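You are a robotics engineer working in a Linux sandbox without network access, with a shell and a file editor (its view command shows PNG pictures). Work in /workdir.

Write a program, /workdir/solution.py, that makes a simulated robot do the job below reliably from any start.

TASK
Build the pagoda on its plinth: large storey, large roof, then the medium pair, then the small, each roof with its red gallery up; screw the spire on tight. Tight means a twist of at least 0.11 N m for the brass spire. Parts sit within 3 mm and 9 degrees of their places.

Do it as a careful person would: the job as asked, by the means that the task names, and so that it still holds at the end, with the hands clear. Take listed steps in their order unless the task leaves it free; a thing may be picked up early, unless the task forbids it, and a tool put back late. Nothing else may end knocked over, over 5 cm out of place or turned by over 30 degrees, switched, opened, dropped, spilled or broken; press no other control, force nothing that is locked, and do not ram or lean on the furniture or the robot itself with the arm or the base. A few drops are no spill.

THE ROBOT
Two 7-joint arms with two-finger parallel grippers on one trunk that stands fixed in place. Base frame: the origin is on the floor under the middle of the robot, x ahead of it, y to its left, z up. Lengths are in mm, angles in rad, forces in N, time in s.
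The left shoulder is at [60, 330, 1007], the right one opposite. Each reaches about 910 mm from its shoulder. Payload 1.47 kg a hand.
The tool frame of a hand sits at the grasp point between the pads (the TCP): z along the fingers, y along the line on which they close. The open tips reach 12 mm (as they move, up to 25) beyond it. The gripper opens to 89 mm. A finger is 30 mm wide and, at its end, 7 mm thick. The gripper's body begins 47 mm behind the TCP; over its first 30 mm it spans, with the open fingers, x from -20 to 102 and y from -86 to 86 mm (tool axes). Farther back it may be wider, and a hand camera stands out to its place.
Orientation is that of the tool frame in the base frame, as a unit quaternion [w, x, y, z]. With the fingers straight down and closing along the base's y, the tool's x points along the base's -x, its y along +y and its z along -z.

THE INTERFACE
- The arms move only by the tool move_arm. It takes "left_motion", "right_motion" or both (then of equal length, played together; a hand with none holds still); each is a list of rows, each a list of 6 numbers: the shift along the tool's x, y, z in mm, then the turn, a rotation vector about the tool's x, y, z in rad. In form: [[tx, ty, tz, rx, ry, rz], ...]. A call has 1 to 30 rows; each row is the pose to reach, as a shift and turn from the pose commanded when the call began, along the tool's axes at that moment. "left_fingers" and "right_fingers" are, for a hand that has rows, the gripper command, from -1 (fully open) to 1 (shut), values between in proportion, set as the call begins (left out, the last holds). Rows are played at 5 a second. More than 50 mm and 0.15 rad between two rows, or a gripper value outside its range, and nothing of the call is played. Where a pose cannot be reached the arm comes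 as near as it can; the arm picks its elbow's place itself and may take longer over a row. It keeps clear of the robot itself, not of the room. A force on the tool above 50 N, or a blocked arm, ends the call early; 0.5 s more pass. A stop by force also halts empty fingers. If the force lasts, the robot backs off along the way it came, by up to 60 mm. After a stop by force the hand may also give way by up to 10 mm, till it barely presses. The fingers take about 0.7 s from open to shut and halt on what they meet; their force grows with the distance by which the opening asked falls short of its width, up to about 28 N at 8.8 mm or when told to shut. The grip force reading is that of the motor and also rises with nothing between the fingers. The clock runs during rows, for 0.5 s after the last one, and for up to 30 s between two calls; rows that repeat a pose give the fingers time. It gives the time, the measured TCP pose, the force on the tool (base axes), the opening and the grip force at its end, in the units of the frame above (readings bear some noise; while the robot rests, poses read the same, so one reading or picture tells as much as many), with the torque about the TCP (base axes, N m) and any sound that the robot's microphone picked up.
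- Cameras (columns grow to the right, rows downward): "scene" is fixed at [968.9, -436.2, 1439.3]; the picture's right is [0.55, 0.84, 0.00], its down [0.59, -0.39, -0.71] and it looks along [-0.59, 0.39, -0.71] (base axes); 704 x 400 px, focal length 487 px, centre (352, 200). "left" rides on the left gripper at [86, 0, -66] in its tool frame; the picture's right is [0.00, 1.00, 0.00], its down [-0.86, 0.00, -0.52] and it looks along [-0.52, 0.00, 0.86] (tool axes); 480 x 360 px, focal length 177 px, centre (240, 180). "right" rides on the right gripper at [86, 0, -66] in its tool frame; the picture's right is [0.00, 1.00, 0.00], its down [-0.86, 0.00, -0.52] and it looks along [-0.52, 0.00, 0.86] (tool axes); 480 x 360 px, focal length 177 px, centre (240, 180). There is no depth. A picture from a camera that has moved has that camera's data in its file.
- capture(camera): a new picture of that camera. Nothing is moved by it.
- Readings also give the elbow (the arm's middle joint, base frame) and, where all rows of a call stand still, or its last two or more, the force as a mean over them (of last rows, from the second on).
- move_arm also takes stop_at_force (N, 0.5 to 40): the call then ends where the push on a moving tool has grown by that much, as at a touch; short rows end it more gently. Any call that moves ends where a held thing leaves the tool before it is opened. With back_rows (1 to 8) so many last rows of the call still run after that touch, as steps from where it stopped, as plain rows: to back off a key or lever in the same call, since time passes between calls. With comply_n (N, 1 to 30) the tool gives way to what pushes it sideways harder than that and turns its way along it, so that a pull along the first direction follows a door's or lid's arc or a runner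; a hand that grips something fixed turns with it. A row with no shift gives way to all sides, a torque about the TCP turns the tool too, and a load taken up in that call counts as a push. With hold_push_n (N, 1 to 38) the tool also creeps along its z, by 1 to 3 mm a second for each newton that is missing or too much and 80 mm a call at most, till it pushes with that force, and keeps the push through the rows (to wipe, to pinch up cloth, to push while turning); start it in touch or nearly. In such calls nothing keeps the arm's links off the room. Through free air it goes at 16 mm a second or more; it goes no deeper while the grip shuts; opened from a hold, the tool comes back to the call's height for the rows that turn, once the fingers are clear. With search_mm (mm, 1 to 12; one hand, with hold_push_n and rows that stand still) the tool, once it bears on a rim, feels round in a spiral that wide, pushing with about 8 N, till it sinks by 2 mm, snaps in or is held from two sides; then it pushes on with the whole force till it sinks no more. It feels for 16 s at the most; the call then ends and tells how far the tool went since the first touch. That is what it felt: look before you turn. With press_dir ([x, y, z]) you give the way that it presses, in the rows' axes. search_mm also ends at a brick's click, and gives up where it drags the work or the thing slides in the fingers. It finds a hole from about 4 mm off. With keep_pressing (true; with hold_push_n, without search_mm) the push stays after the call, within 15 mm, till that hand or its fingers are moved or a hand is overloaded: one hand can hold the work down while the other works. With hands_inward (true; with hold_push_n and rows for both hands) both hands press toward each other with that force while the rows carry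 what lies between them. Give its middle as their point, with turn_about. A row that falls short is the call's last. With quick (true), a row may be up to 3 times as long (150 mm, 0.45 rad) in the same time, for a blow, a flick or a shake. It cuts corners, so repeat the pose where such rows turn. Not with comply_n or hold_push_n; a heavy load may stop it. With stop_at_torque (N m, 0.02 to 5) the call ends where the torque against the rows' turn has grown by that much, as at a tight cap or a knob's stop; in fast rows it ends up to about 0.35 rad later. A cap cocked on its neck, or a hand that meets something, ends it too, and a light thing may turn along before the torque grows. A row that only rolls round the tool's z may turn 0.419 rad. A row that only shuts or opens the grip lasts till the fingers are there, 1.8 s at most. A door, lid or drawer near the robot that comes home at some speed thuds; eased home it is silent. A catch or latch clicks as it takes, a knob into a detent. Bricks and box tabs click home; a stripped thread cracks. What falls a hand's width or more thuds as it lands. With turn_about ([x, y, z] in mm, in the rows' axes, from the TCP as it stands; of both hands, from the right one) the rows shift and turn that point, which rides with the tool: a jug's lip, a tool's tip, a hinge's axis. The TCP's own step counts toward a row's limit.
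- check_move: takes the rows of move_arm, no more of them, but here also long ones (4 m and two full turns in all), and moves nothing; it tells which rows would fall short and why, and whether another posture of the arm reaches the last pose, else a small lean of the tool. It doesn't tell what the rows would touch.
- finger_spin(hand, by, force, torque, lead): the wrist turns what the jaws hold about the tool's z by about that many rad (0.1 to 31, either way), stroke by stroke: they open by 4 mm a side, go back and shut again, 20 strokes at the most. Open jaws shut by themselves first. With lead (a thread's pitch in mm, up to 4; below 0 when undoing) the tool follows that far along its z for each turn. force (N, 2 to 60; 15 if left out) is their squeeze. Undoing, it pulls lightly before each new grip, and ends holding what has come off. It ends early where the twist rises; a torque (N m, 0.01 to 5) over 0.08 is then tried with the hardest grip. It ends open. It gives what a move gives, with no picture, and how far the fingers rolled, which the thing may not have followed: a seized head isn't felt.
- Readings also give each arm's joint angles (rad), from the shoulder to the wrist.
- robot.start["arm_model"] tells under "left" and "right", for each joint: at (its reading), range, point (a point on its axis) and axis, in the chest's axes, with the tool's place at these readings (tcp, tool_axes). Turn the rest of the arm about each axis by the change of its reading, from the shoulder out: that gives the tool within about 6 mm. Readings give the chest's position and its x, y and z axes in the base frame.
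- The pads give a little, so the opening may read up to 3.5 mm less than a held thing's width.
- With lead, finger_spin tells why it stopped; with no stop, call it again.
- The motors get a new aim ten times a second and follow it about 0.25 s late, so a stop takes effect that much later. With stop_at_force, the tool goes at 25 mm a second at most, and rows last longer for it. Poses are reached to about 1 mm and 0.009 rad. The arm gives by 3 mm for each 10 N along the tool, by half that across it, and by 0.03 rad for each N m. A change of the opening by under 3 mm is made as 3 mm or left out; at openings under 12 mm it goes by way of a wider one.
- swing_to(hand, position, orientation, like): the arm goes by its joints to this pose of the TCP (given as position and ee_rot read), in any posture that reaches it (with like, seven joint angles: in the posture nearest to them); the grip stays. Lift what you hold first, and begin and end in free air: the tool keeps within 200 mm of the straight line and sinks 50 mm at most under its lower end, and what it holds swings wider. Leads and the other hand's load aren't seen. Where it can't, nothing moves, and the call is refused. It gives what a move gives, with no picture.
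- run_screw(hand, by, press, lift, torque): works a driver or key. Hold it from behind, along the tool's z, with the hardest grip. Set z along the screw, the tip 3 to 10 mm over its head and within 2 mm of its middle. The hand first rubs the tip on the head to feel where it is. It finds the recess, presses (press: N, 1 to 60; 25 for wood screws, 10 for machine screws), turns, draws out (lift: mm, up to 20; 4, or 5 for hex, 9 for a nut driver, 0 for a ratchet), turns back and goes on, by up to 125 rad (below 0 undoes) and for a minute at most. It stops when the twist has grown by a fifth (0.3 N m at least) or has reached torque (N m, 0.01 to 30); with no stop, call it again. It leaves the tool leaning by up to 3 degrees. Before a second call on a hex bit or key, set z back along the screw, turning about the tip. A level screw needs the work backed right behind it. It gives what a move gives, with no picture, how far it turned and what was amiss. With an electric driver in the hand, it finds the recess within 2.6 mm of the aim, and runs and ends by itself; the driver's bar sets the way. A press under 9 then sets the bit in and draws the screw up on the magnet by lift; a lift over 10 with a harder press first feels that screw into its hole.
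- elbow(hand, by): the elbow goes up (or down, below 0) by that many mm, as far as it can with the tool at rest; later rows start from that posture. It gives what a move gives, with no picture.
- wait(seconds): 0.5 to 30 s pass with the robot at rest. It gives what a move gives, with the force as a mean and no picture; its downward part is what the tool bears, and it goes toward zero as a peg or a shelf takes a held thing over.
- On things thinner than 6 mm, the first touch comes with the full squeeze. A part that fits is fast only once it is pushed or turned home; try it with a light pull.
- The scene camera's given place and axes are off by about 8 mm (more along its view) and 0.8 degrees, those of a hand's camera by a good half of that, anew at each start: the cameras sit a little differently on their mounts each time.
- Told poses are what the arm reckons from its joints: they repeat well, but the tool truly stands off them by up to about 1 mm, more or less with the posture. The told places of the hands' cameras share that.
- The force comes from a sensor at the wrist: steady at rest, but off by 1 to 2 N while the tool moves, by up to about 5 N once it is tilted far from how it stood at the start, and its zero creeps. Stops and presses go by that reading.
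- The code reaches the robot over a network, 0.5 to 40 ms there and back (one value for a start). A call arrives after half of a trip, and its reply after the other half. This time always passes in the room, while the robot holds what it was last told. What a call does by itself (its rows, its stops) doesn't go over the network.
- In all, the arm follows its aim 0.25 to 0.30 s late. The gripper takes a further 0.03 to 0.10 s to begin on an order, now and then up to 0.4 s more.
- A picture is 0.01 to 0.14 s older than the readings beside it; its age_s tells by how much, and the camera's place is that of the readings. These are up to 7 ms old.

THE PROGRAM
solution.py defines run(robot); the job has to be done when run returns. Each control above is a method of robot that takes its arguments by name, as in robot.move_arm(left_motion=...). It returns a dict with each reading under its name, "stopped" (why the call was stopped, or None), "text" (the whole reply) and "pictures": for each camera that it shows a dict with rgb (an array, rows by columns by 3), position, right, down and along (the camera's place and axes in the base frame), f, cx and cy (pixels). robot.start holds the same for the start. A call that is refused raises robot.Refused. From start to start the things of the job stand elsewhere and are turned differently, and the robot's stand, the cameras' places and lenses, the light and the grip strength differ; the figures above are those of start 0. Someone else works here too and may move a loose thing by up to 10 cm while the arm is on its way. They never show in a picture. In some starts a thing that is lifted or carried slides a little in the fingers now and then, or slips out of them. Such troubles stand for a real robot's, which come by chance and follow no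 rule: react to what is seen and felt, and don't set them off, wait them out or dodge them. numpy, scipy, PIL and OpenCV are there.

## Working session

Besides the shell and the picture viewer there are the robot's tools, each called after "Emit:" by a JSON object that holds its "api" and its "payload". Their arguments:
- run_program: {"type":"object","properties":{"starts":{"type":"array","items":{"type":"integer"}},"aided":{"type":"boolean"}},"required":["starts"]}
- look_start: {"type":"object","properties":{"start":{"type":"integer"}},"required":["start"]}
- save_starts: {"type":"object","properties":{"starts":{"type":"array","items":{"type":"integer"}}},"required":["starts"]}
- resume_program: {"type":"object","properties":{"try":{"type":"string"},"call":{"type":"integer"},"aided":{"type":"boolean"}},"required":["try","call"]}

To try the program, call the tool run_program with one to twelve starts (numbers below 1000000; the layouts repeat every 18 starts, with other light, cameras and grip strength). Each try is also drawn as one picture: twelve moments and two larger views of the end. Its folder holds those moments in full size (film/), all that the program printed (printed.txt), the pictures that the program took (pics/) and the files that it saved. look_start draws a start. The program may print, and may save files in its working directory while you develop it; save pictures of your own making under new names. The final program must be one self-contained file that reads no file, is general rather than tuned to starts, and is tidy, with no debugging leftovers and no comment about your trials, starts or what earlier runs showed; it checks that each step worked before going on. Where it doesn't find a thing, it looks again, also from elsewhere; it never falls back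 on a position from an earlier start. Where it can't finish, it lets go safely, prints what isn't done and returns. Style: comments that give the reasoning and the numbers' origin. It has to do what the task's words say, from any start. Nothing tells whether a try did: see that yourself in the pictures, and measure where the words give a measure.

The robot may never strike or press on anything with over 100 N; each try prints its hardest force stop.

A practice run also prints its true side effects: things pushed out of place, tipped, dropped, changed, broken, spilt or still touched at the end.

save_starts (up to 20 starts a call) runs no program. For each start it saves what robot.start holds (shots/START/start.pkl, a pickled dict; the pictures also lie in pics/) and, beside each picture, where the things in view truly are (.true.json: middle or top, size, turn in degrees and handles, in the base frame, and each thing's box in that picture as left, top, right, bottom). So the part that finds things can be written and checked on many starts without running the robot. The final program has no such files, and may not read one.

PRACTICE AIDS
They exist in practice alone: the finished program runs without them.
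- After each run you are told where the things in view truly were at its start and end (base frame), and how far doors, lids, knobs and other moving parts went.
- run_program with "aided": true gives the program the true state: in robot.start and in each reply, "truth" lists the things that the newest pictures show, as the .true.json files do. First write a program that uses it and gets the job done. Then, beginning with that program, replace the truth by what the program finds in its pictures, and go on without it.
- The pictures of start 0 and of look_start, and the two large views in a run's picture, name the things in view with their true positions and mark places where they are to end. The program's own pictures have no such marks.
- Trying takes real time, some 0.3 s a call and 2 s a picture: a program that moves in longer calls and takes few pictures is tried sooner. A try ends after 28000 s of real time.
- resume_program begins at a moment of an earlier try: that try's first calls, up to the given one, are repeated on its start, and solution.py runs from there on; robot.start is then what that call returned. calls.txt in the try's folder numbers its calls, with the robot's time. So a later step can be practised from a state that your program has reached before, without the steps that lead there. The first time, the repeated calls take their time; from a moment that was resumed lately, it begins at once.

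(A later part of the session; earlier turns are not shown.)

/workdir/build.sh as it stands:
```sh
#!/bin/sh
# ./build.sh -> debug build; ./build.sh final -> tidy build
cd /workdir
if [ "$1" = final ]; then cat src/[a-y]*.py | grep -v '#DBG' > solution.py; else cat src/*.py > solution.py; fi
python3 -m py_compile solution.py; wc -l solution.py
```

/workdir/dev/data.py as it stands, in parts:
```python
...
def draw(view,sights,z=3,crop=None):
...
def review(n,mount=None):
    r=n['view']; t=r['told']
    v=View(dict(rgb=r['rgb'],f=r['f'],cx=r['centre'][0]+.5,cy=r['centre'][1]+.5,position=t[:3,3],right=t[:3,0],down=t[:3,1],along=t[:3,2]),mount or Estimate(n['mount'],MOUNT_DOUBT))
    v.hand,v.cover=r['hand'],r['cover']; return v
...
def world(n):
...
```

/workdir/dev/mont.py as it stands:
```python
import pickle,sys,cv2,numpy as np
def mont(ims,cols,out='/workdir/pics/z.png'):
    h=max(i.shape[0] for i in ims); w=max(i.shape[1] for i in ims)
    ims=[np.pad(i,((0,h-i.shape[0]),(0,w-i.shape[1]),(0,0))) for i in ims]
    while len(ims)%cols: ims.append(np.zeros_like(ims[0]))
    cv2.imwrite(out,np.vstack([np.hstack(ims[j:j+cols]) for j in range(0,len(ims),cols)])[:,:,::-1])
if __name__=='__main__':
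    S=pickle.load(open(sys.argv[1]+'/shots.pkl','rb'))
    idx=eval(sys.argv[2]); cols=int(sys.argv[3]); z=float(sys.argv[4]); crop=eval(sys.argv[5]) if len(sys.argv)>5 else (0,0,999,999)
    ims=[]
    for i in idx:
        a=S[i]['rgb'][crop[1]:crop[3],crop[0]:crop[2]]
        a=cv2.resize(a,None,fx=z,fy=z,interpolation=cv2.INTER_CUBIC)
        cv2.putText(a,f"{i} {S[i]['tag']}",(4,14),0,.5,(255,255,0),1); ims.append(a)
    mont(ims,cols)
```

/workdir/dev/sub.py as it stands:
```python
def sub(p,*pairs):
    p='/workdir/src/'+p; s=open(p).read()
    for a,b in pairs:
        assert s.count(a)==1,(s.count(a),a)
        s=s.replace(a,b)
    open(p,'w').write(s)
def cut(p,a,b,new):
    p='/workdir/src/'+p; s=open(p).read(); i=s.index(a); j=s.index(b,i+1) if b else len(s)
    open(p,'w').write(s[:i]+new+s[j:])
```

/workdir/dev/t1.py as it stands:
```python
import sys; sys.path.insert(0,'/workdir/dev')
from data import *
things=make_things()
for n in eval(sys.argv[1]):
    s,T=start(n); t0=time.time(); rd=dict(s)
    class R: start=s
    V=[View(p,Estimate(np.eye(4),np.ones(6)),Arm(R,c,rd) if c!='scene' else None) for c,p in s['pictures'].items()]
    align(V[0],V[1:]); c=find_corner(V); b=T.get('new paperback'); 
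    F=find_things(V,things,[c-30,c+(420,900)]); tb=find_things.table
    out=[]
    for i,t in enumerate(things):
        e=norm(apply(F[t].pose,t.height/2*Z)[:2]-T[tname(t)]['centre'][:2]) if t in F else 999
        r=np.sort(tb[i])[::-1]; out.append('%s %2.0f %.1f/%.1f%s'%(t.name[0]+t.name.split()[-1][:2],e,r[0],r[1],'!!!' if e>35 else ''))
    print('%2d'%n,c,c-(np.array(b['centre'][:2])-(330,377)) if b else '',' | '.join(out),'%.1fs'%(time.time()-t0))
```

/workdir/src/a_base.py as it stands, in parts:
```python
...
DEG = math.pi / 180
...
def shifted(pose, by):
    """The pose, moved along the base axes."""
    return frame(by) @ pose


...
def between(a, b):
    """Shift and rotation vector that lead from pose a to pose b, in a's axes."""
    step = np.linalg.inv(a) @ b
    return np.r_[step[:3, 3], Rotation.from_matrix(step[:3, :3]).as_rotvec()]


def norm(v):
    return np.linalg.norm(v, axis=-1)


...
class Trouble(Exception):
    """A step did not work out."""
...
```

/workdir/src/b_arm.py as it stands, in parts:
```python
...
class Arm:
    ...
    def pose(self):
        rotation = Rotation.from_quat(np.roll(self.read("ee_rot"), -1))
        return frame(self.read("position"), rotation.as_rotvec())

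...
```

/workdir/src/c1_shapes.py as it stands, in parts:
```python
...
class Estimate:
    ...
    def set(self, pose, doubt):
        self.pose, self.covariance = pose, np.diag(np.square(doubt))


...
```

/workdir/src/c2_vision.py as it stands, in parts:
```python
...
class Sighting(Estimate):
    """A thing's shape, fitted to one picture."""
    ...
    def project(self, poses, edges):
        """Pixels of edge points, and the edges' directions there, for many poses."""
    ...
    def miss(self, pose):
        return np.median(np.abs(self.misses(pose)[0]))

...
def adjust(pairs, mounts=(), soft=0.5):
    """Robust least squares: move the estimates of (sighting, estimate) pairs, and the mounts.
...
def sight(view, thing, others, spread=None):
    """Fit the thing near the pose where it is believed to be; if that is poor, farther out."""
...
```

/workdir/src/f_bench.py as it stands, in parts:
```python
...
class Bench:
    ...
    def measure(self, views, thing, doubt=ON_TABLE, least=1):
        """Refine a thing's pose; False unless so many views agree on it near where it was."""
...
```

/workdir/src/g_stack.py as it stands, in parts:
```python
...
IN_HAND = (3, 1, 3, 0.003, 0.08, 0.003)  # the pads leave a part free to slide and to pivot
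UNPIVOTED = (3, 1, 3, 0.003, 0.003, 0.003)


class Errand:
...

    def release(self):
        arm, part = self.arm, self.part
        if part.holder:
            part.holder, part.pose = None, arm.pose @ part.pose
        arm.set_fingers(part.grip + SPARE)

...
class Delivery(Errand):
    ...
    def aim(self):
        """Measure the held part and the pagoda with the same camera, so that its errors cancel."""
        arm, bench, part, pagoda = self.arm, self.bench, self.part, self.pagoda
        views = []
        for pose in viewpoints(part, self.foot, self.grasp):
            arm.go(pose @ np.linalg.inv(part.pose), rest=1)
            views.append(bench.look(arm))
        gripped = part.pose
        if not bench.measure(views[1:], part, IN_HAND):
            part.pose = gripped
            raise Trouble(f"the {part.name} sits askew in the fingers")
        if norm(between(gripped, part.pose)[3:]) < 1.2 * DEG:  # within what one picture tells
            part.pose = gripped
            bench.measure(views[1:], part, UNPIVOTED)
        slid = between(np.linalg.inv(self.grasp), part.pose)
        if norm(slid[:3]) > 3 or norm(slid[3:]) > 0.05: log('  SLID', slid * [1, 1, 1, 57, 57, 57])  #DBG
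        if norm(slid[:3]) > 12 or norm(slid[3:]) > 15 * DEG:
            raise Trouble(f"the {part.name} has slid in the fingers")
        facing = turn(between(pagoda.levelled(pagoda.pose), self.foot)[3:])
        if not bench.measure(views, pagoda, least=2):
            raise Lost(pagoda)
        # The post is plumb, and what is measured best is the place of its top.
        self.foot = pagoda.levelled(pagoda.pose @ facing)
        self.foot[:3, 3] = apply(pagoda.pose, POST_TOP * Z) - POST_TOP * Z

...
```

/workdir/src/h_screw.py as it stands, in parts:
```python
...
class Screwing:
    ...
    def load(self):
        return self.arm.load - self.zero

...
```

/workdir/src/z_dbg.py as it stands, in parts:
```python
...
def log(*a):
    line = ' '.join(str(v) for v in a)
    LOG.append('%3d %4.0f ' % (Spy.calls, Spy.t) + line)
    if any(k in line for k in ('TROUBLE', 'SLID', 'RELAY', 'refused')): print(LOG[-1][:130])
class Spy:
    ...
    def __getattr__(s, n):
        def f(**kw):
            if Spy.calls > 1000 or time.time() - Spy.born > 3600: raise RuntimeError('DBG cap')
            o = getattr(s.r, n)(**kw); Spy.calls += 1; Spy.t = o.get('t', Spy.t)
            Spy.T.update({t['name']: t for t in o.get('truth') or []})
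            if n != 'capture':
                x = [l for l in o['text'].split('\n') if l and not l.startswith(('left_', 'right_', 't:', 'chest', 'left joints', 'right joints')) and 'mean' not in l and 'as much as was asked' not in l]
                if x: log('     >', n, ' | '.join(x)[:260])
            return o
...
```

```bash
cd /workdir && tail -qn2 runs/016_*/printed.txt runs/017*/printed.txt | cut -c1-200; grep -h "SLID\|TROUBLE" runs/016_start{1,2,3,9,13}/log.txt | cut -c1-150; cat dev/data.py; cat dev/t3.py
```

```text
The pagoda is built and its spire is tight.
calls 480 t 614.3 cpu 34 real 1101
The pagoda is built and its spire is tight.
calls 492 t 659.7 cpu 42 real 1187
The pagoda is built and its spire is tight.
calls 495 t 640.2 cpu 38 real 1142

calls 1001 t 1080.4 cpu 38 real 2198
Not done, as the medium roof lies so that it can't be gripped. Still to be fitted: medium roof, small storey, small roof, spire
calls 192 t 322.2 cpu 71 real 399

calls 1001 t 1171.8 cpu 54 real 2436
The pagoda is built and its spire is tight.
calls 361 t 523.4 cpu 9 real 766
624  710 TROUBLE the spire does not get tight
193  299   SLID [  8.02   0.87  -7.26   0.   -34.49   0.01]
198  311 TROUBLE the spire has slid in the fingers
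230  364 TROUBLE the spire sits askew in the fingers
258  406   SLID [-0.26  0.54  1.49 -0.2  -3.73 -0.01]
932 1094 TROUBLE the spire does not get tight
193  301   SLID [ 0.74  0.56  0.36 -0.34  2.89  0.02]
206  323 TROUBLE the spire is not where it should be
import pickle,json,numpy as np
def start(n):
    s=pickle.load(open(f'/workdir/shots/{n}/start.pkl','rb'))
    T={t['name']:t for c in('scene','left','right') for t in (lambda j:j if isinstance(j,list) else j['things'])(json.load(open(f'/workdir/shots/{n}/pics/000_{c}.true.json')))}
    return s,T
import glob,time,cv2,sys
from mont import mont
np.set_printoptions(precision=2,suppress=True,linewidth=200)
for _f in sorted(glob.glob('/workdir/src/*.py')): exec(compile(open(_f).read(),_f,'exec'))
def tname(t): return {'plinth':'pagoda plinth','spire':'brass spire'}.get(t.name) or t.name.replace(' ',' pagoda ')
def draw(view,sights,z=3,crop=None):
    im=cv2.resize(view.rgb.astype(np.uint8),None,fx=z,fy=z,interpolation=cv2.INTER_CUBIC); al=[]
    for s in sights:
        px=s.project(s.pose[None],s.edges)[0][0]; al.append(px)
        for u in px: cv2.circle(im,tuple(np.round((u+.5)*z-.5).astype(int).tolist()),1,(0,255,0),-1)
        if len(px): cv2.putText(im,'%s %.2f'%(s.thing.name[:9],s.quality),tuple((px.min(0)*z).astype(int).tolist()),0,.5,(0,255,255),1)
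    if crop:
        c=np.concatenate(al+[view.centre[None]*1.0] if not sum(map(len,al)) else al); c=((c.min(0)+c.max(0))/2*z).astype(int); c=np.clip(c-crop//2,0,np.array(im.shape[1::-1])-crop); im=im[c[1]:c[1]+crop,c[0]:c[0]+crop]
    return im
class FA:
    def __init__(s,st,h):
        q=st[h+'_ee_rot']; s.pose=frame(st[h+'_position'],Rotation.from_quat(q[1:]+q[:1]).as_rotvec()); s.opening=st[h+'_width']
def mkview(S,mounts): return View(S,mounts[S['cam']],FA(S['st'],S['cam']) if S['cam']!='scene' else None)
def place(t,T):
    q=T[tname(t)]; t.pose=turn((q['yaw']-90)*DEG*Z)@t.rests[0]; t.pose[:2,3]+=q['centre'][:2]-t.middle[:2]; t.set(t.pose,(5,5,.7,.004,.004,.1)); t.holder=None
def review(n,mount=None):
    r=n['view']; t=r['told']
    v=View(dict(rgb=r['rgb'],f=r['f'],cx=r['centre'][0]+.5,cy=r['centre'][1]+.5,position=t[:3,3],right=t[:3,0],down=t[:3,1],along=t[:3,2]),mount or Estimate(n['mount'],MOUNT_DOUBT))
    v.hand,v.cover=r['hand'],r['cover']; return v
_W={}
def world(n):
    h=n['height']
    if h not in _W:
        th=make_things()
        for t in th[1:7]:
            if th[0].height<h: th[0].shape.add(t.shape,th[0].height); th[0].height+=t.height
        _W[h]=th
    import copy
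    D={t.name:copy.copy(t) for t in _W[h]}; o=[]
    for name,p,held in n['others']: D[name].pose=p; D[name].holder=held or None; o.append(D[name])
    return D[n['name']],o
def resight(n,mount=None,refine=True):
    v=review(n,mount); t,o=world(n); t.set(n['prior'],IN_HAND if n['held'] else ON_TABLE)
    g=Sighting(v,t,n['pose'],(3,3,3,.02,.02,.05),o); g.quality=n['quality']
    return g.refine() if refine else g
import sys; sys.path.insert(0,'/workdir/dev')
import data; from data import *
CORN=[(426,-380),(480,-335),(428,-385),(378,-285),(478,-285),(378,-185),(278,-335),(378,-335),(378,-285),(478,-335),(328,-335),(478,-235),(378,-185),(478,-235),(428,-185),(378,-235),(378,-185),(378,-235)]
class Fake:
    class Refused(Exception): pass
    def __init__(s,st): s.start=st
    def swing_to(s,hand,position,orientation,like): return {'stopped':None,hand+'_position':position,hand+'_ee_rot':orientation,hand+'_joint angles':like}
def setup(n):
    s,T=start(n); rd=dict(s); r=Fake(s); arms=[Arm(r,h,rd) for h in('left','right')]; things=make_things()
    for t in things:
        q=T[tname(t)]; t.pose=turn((q['yaw']-90)*DEG*Z)@t.rests[0]; t.pose[:2,3]+=q['centre'][:2]-t.middle[:2]
    return arms,things,Planner(arms,np.array(CORN[n])+(0,10))
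if __name__=='__main__':
  last=[]
  data.log=lambda *a: last.append(a)
  for n in eval(sys.argv[1]):
    arms,(B,*parts),pl=setup(n); out=[]; t0=time.time()
    pl.park(arms[1]); out.append('park %d %.1f'%(last[-1][2]//6*20,last[-1][3]))
    for i,p in enumerate(parts):
        pl.loose=[q.bounds for q in parts[i+1:]]; pl.pagoda=[(B.pose,[5,5,185])]+[(B.pose,[q.width/2,q.width/2,22+sum(k.height for k in parts[:j])-(12 if q.grip<q.width and j else 0)]) for j,q in enumerate([B]+parts[:i])]
        W=list(ways_to_post(p,B))
        try:
            arm,c=pl.begin([w[2] for w in W],np.array([w[1] for w in W]),p.grip+SPARE,5); out.append('%s%-2d %.1f'%(arm.side[0].upper(),c,last[-1][3]))
        except NoWay: out.append('NONE   ')
        if i<6: B.height+=p.height
    p.pose=B.pose@frame(178*Z); pl.pagoda.append(p.bounds); W=list(ways_to_spire(p,B))
    try:
        arm,c=pl.begin([w[2] for w in W],[w[1] for w in W],LOOSE_GRIP,1); out.append('%s%-2d %.1f'%(arm.side[0].upper(),c,last[-1][3]))
    except NoWay: out.append('NONE   ')
    print('%2d'%n,' | '.join(out),'%.0fs'%(time.time()-t0),flush=True)
```

```bash
cd /workdir && cat > dev/t7.py <<'E'
import sys; sys.path.insert(0,'/workdir/dev')
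from data import *
FIRM=(0.7,0.5,0.7,.003,.003,.003)
for f in sorted(glob.glob(sys.argv[1]+'/notes.pkl')):
  for grp in pickle.load(open(f,'rb')):
    for n in grp:
      if n['name']=='spire' and n['held']:
        v=review(n); t,o=world(n); out=[]
        for d in ((0,0,0),(2,0,0),(-3,0,0),(0,0,3),(0,0,6)):
          for D in (FIRM,UNPIVOTED):
            t.set(shifted(n['prior'],d),D); g=sight(v,t,o); adjust([(g,t)])
            if D is FIRM: s='%.2f/%.1f %s'%(g.quality,g.miss(t.pose),(t.pose-n['prior'])[:3,3].round(1))
            else: s+=' U %.2f %s'%(g.quality,(t.pose-n['prior'])[:3,3].round(1))
          out.append(s)
        print(f[5:15],n['call']); print('   '+'\n   '.join(out))
E
ls runs/*/notes.pkl; OMP_NUM_THREADS=1 python3 dev/t7.py "runs/01[67]*"
```

```text
runs/014_start0/notes.pkl
runs/014_start3/notes.pkl
runs/015_start1/notes.pkl
runs/015_start2/notes.pkl
runs/015_start3/notes.pkl
runs/016_start4/notes.pkl
runs/017_start9/notes.pkl
017_start9 189
   0.57/0.5 [-0.2 -0.6  0.6] U 0.58 [-0.3 -0.6  0.7]
   0.57/0.4 [ 0.8 -0.7 -0.1] U 0.56 [ 0.1 -0.6  0.4]
   0.55/0.4 [-1.2 -0.5  1.3] U 0.56 [-0.8 -0.6  1. ]
   0.56/0.5 [-0.7 -0.5  1.4] U 0.57 [ 0.  -0.6  0.6]
   0.55/0.6 [-1.5 -0.3  2.7] U 0.56 [-0.3 -0.6  0.9]
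017_start9 191
   0.60/0.4 [-0.2 -0.3  0.3] U 0.61 [-0.4 -0.3  0.5]
   0.61/0.4 [ 0.4 -0.4 -0.1] U 0.61 [-0.1 -0.3  0.3]
   0.61/0.3 [-1.2 -0.3  1. ] U 0.60 [-0.8 -0.3  0.7]
   0.60/0.4 [-0.6 -0.3  0.8] U 0.61 [-0.2 -0.3  0.4]
   0.66/0.6 [-1.3 -0.2  2. ] U 0.61 [-0.2 -0.3  0.4]
017_start9 193
   0.67/0.3 [-0.5 -0.3  0.2] U 0.69 [-0.6 -0.4  0.3]
   0.69/0.2 [-0.1 -0.3 -0. ] U 0.69 [-0.5 -0.3  0.4]
   0.69/0.3 [-1.3 -0.3  0.8] U 0.69 [-1.  -0.4  0.6]
   0.69/0.3 [-0.8 -0.3  0.9] U 0.68 [-0.6 -0.3  0.4]
   0.70/0.4 [-1.4 -0.2  2. ] U 0.69 [-0.6 -0.3  0.4]
017_start9 195
   0.71/0.3 [-0.4 -0.3  0.6] U 0.71 [-0.7 -0.3  0.8]
   0.72/0.3 [ 0.1 -0.3  0.3] U 0.70 [-0.5 -0.3  0.7]
   0.71/0.3 [-1.2 -0.3  1.2] U 0.71 [-1.1 -0.3  1. ]
   0.71/0.3 [-0.8 -0.3  1.1] U 0.71 [-0.6 -0.3  0.8]
   0.71/0.4 [-1.3 -0.1  2.3] U 0.71 [-0.7 -0.3  0.8]
017_start9 197
   0.41/0.7 [-0.5  0.1 -0.1] U 0.46 [-12.1  -1.1   9. ]
   0.40/0.6 [ 0.3  0.1 -0.7] U 0.43 [-2.  -0.1  2.1]
   0.42/0.6 [-1.7  0.1  0.5] U 0.45 [-9.8 -0.9  7. ]
   0.41/0.7 [-1.7 -0.3  1.9] U 0.46 [-10.6  -1.1   7.9]
   0.43/0.9 [-2.   0.3  2.1] U 0.44 [-12.5  -1.2   9.4]
017_start9 201
   0.42/0.5 [-0.2 -0.  -0. ] U 0.43 [-0.2 -0.   0. ]
   0.40/0.6 [ 0.5  0.  -0.4] U 0.42 [-0. -0. -0.]
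   0.43/0.6 [-0.9 -0.1  0.3] U 0.49 [-17.1  -0.8  12.6]
   0.44/0.6 [-0.6 -0.1  0.6] U 0.46 [-11.6  -1.    8.9]
   0.45/1.8 [-3.7 -0.6  3.6] U 0.44 [-11.4  -0.9   8.7]
```

```bash
cd /workdir && cat > dev/t8.py <<'E'
import sys; sys.path.insert(0,'/workdir/dev')
from data import *
ims=[]
for grp in pickle.load(open('runs/017_start9/notes.pkl','rb')):
    for n in grp:
      if n['name']=='spire' and n['held'] and n['call'] in (195,197,201):
        v=review(n); t,o=world(n); t.set(n['prior'],UNPIVOTED); g=Sighting(v,t,t.pose,UNPIVOTED,o)
        ims.append(draw(v,[g],5,640)[:,180:460]); g.edges=g.edges[::40]; 
        c=g.project(g.pose[None],Sighting(v,t,t.pose,UNPIVOTED,o).edges)[0][0]; c=((c.min(0)+c.max(0))/2*5).astype(int)
        im=cv2.resize(v.rgb.astype(np.uint8),None,fx=5,fy=5,interpolation=cv2.INTER_CUBIC); ims.append(im[c[1]-320:c[1]+320,c[0]-140:c[0]+140])
mont(ims,6)
E
OMP_NUM_THREADS=1 python3 dev/t8.py; grep -n "saw spire\|grip \|lower" runs/017_start9/log.txt | head -20 | cut -c1-200
```

```text
5:184  286   saw spire [0.53] res [0.35] moved [ 0.8 -3.  -0.4] [ 0.  -0.  -1.7] err [-0.8  0.4 -0.2]
6:186  288   saw spire [0.64] res [0.32] moved [ 0.5  0.2 -0.4] [ 0.  -0.   0.7] err [ 0.1  0.3 -0.2]
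7:188  291   grip 25.9 28.3 off [-0.41 -0.02 -0.5   0.17  0.22  0.19]
13:201  304   saw spire [0.45] res [0.35] moved [ 1.7 -0.2 -0.4] [0.  4.7 0.2] err [0.9 3.8 0.6]
16:204  312    lower 177.0 -> 181.9 [ 1.5 -0.5  2. ]
23:224  339     grip 25.2 [-0.07 -1.21  0.02] [-0.12 -0.39  0.02] [-0.4  -0.23  0.02] [-0.25  0.04  0.02]
25:237  350     grip 24.8 [ 0.09 -1.36  0.02] [-0.15 -1.14  0.03] [-0.2  -1.15  0.02] [-0.72 -1.    0.02] [-0.68 -0.22  0.02] [-0.75  0.23  0.02] [-0.54  0.25  0.01] [-0.38  0.35  0.03] [-0.26  0.52  
28:245  363     grip 24.8 [ 0.01 -0.42  0.02] [-0.22 -0.36  0.02] [-0.23 -0.23  0.02]
30:249  370     grip 24.8 [ 0.14 -0.    0.02]
33:258  382     grip 24.8 [0.19 1.55 0.02] [0.19 1.12 0.02] [0.17 0.53 0.02] [0.   0.26 0.01]
35:262  389     grip 24.8 [-0.23 -0.19  0.02]
38:269  400     grip 24.8 [ 0.   -0.64  0.02] [-0.09 -0.07  0.02]
40:273  407     grip 24.8 [0.16 0.12 0.01]
43:280  417     grip 24.8 [ 0.21 -1.1   0.02] [ 0.17 -0.25  0.02]
45:285  426     grip 24.8 [-0.06 -0.42 -0.  ] [ 0.03 -0.21  0.01]
48:293  437     grip 24.8 [ 0.36 -1.08 -0.  ] [ 0.19 -0.62 -0.  ] [-0.15 -0.08 -0.  ]
50:305  451     grip 24.8 [0.42 1.56 0.  ] [0.28 1.41 0.01] [-0.01  1.22  0.03] [0.09 1.4  0.02] [0.03 1.45 0.02] [ 0.1   1.54 -0.01] [-0.95 -0.49 -0.01] [-0.22  0.37  0.02] [-0.2   0.24  0.01]
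53:319  467     grip 24.8 [ 0.31 -1.53 -0.01] [ 0.27 -1.18  0.01] [ 0.48 -1.36  0.01] [ 0.47 -1.17  0.  ] [ 0.17 -1.35  0.01] [-1.67 -1.13 -0.02] [-0.29 -1.17  0.  ] [ 0.1  -1.16  0.  ] [-0.29  1.31 -
55:326  477     grip 24.8 [-0.71 -1.13 -0.01] [-0.74 -0.82  0.01] [-0.31 -0.25  0.02] [-0.11 -0.33  0.02]
58:333  488     grip 24.8 [-0.21  1.01 -0.  ] [-0.13  0.29  0.02]
```

View /workdir/pics/z.png

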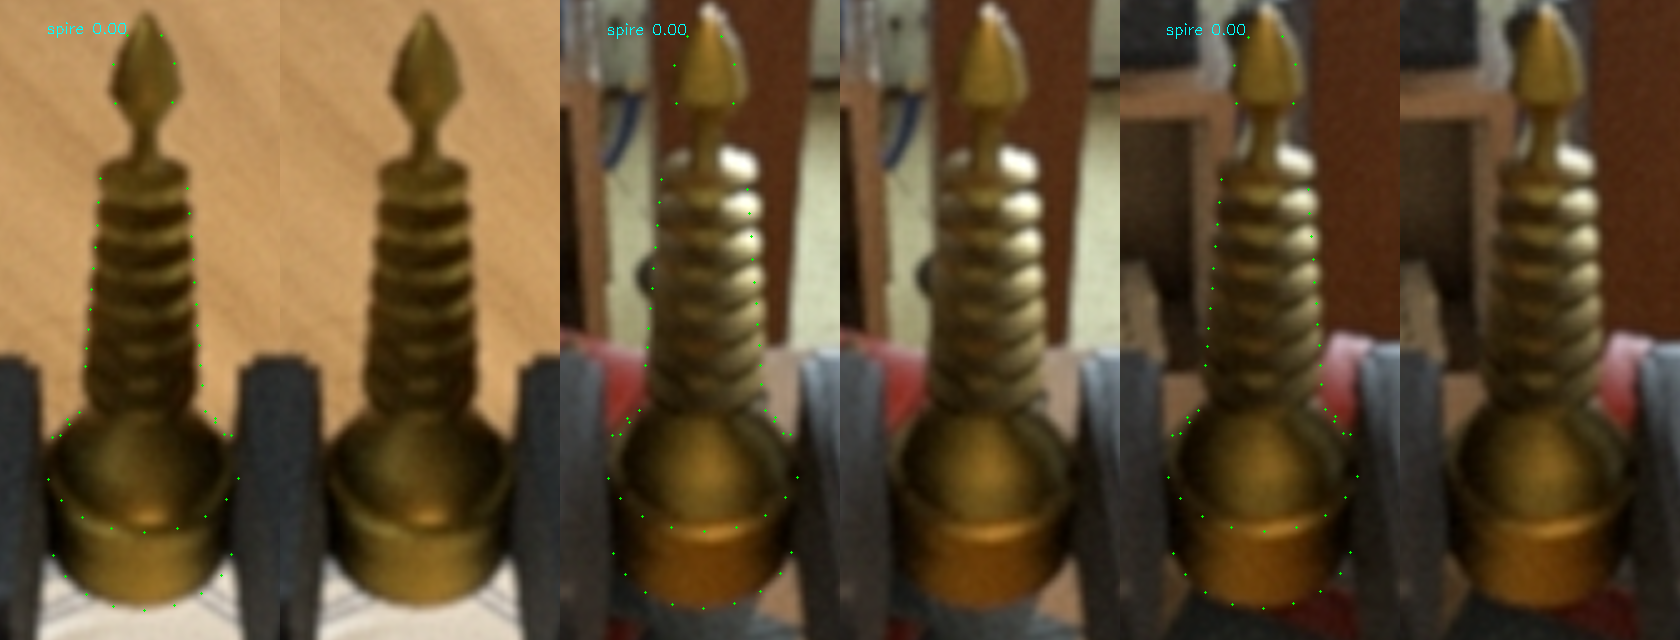

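```bash
cd /workdir && cat > /tmp/e.py <<'E'
import sys; sys.path.insert(0,'/workdir/dev')
from sub import *
sub('g_stack.py',
("UNPIVOTED = (3, 1, 3, 0.003, 0.003, 0.003)\n","UNPIVOTED = (3, 1, 3, 0.003, 0.003, 0.003)\nAS_GRIPPED = (0.7, 0.5, 0.7, 0.003, 0.003, 0.003)\n"),
("""        gripped = part.pose
        if not bench.measure(views[1:], part, IN_HAND):
            part.pose = gripped
            raise Trouble(f"the {part.name} sits askew in the fingers")
        if norm(between(gripped, part.pose)[3:]) < 1.2 * DEG:  # within what one picture tells
            part.pose = gripped
            bench.measure(views[1:], part, UNPIVOTED)
        slid = between(np.linalg.inv(self.grasp), part.pose)
        if norm(slid[:3]) > 3 or norm(slid[3:]) > 0.05: log('  SLID', slid * [1, 1, 1, 57, 57, 57])  #DBG
        if norm(slid[:3]) > 12 or norm(slid[3:]) > 15 * DEG:
            raise Trouble(f"the {part.name} has slid in the fingers")
""","""        self.check_hold(views[1])
"""),
("""    def release(self):
""",'''    def check_hold(self, view):
        """Measure how the part sits in the fingers."""
        part, gripped = self.part, self.part.pose

        def fits(doubt):
            part.pose = gripped
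            return self.bench.measure([view], part, doubt)

        if part is self.bench.spire:  # slim and glinting, it shows too little for a free fit
            seen = fits(AS_GRIPPED) or fits(UNPIVOTED)
        else:
            seen = fits(IN_HAND)
            if seen and norm(between(gripped, part.pose)[3:]) < 1.2 * DEG:  # a picture's error
                fits(UNPIVOTED)
        if not seen:
            part.pose = gripped
            raise Trouble(f"the {part.name} sits askew in the fingers")
        slid = between(np.linalg.inv(self.grasp), part.pose)
        if norm(slid[:3]) > 2 or norm(slid[3:]) > 0.03: log('  SLID', part.name, slid * [1, 1, 1, 57, 57, 57])  #DBG
        if norm(slid[:3]) > 12 or norm(slid[3:]) > 15 * DEG:
            raise Trouble(f"the {part.name} has slid in the fingers")

    def release(self):
'''))
sub('z_dbg.py',("Spy.born > 3600","Spy.born > 6000"))
E
python3 /tmp/e.py && ./build.sh && OMP_NUM_THREADS=1 timeout 560 python3 dev/t1.py "range(18)" | cut -c1-200
```

```text
1655 solution.py
 0 [ 426. -381.] [-2.  4.] ppl  6 1.4/0.1 | lst  7 1.2/0.3 | lro  6 1.3/0.3 | mst  5 1.5/0.7 | mro  7 1.2/0.5 | sst  7 1.5/0.8 | sro  7 1.3/0.5 | ssp  6 1.5/0.1 6.7s
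 1 [ 471. -330.]  ppl  8 0.6/0.1 | lst  7 1.3/0.4 | lro  5 1.2/0.3 | mst  5 1.2/0.8 | mro  6 1.2/0.6 | sst  6 1.3/0.9 | sro  5 1.0/0.6 | ssp  6 1.7/0.1 6.3s
 2 [ 423. -384.]  ppl  5 1.2/0.0 | lst 10 1.3/0.3 | lro  5 1.6/0.2 | mst  5 1.0/0.7 | mro  7 1.1/0.5 | sst 10 1.4/0.7 | sro  8 1.2/0.5 | ssp  4 0.5/0.1 6.3s
 3 [ 375. -282.] [-3.  3.] ppl  5 0.9/0.1 | lst  7 1.4/0.3 | lro  5 1.3/0.2 | mst  4 1.4/0.8 | mro  0 1.2/0.5 | sst  0 1.6/0.8 | sro  6 1.2/0.5 | ssp  3 1.2/0.1 6.7s
 4 [ 477. -276.]  ppl  7 0.4/0.1 | lst  3 1.1/0.2 | lro  4 1.3/0.2 | mst  8 1.1/0.7 | mro  8 1.2/0.4 | sst  8 1.3/0.7 | sro  3 1.1/0.5 | ssp  9 1.3/0.1 6.7s
 5 [ 378. -186.] [ 0. -1.] ppl 11 1.0/0.1 | lst  3 1.0/0.3 | lro  7 1.3/0.2 | mst  5 1.1/0.5 | mro  9 1.0/0.4 | sst  9 1.1/0.8 | sro 12 1.2/0.4 | ssp 10 0.8/0.1 7.2s
 6 [ 285. -324.] [ 7. 11.] ppl 11 1.2/0.1 | lst 11 1.0/0.4 | lro 11 1.6/0.2 | mst 13 1.3/0.6 | mro 10 1.3/0.6 | sst 12 1.5/0.7 | sro 11 1.6/0.5 | ssp 13 0.8/0.0 6.9s
 7 [ 375. -336.]  ppl 13 1.1/0.0 | lst  8 1.2/0.4 | lro  6 1.3/0.3 | mst 11 1.3/0.7 | mro  4 1.1/0.5 | sst 10 1.5/0.7 | sro  7 1.2/0.5 | ssp 10 1.1/0.1 7.0s
 8 [ 366. -291.] [-12.  -6.] ppl  7 1.3/0.0 | lst  7 1.5/0.5 | lro 14 1.5/0.2 | mst 12 1.7/0.8 | mro  6 1.2/0.6 | sst  5 1.6/0.9 | sro  8 1.6/0.5 | ssp 12 1.0/0.1 6.5s
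 9 [ 471. -324.]  ppl  9 0.9/0.1 | lst  7 1.1/0.3 | lro 10 1.3/0.2 | mst 12 1.2/0.6 | mro  5 1.0/0.6 | sst  5 1.2/0.7 | sro  7 1.2/0.6 | ssp  6 0.6/0.0 6.9s
10 [ 330. -327.] [2. 8.] ppl  9 0.9/0.1 | lst  4 1.5/0.2 | lro  8 1.2/0.2 | mst  5 1.6/0.9 | mro  5 1.5/0.5 | sst  7 1.5/0.9 | sro  5 1.2/0.6 | ssp 12 1.1/0.1 7.5s
11 [ 477. -231.]  ppl  3 0.7/0.1 | lst  6 1.1/0.3 | lro  3 1.4/0.3 | mst  8 1.3/0.7 | mro  5 1.4/0.4 | sst  2 1.4/0.7 | sro  7 1.4/0.5 | ssp  8 1.5/0.1 7.2s
12 [ 375. -180.] [-3.  5.] ppl  5 1.0/0.0 | lst  3 1.1/0.3 | lro  6 1.3/0.1 | mst  3 1.2/0.6 | mro  5 0.8/0.4 | sst  5 1.0/0.7 | sro 10 1.2/0.3 | ssp  6 1.0/0.1 7.2s
13 [ 474. -192.]  ppl 10 0.5/0.1 | lst  6 0.9/0.3 | lro  9 1.3/0.2 | mst  9 1.4/0.7 | mro  5 0.8/0.6 | sst  5 1.0/0.7 | sro  7 1.1/0.5 | ssp 10 1.0/0.1 6.6s
14 [ 420. -180.]  ppl  8 1.1/0.0 | lst  7 1.2/0.3 | lro 11 1.2/0.2 | mst  9 1.3/0.7 | mro  4 1.2/0.5 | sst  4 1.3/0.7 | sro  5 1.0/0.5 | ssp 11 0.4/0.1 7.4s
15 [ 366. -234.] [-12.   1.] ppl  6 1.1/0.0 | lst  6 1.6/0.5 | lro  7 1.2/0.2 | mst  6 1.3/1.0 | mro  6 1.2/0.5 | sst  6 1.4/0.9 | sro  6 1.2/0.5 | ssp  2 0.5/0.2 5.8s
16 [ 381. -177.]  ppl  4 1.2/0.1 | lst  3 1.2/0.3 | lro  4 1.4/0.3 | mst  4 0.8/0.8 | mro  0 1.2/0.5 | sst  1 1.2/0.9 | sro  3 1.3/0.6 | ssp  3 1.5/0.1 7.0s
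17 [ 375. -216.]  ppl  1 1.0/0.0 | lst  2 1.2/0.3 | lro  2 1.1/0.2 | mst  5 1.2/0.9 | mro  1 1.1/0.4 | sst 13 1.3/0.9 | sro  2 0.9/0.5 | ssp  7 0.9/0.1 6.6s
```

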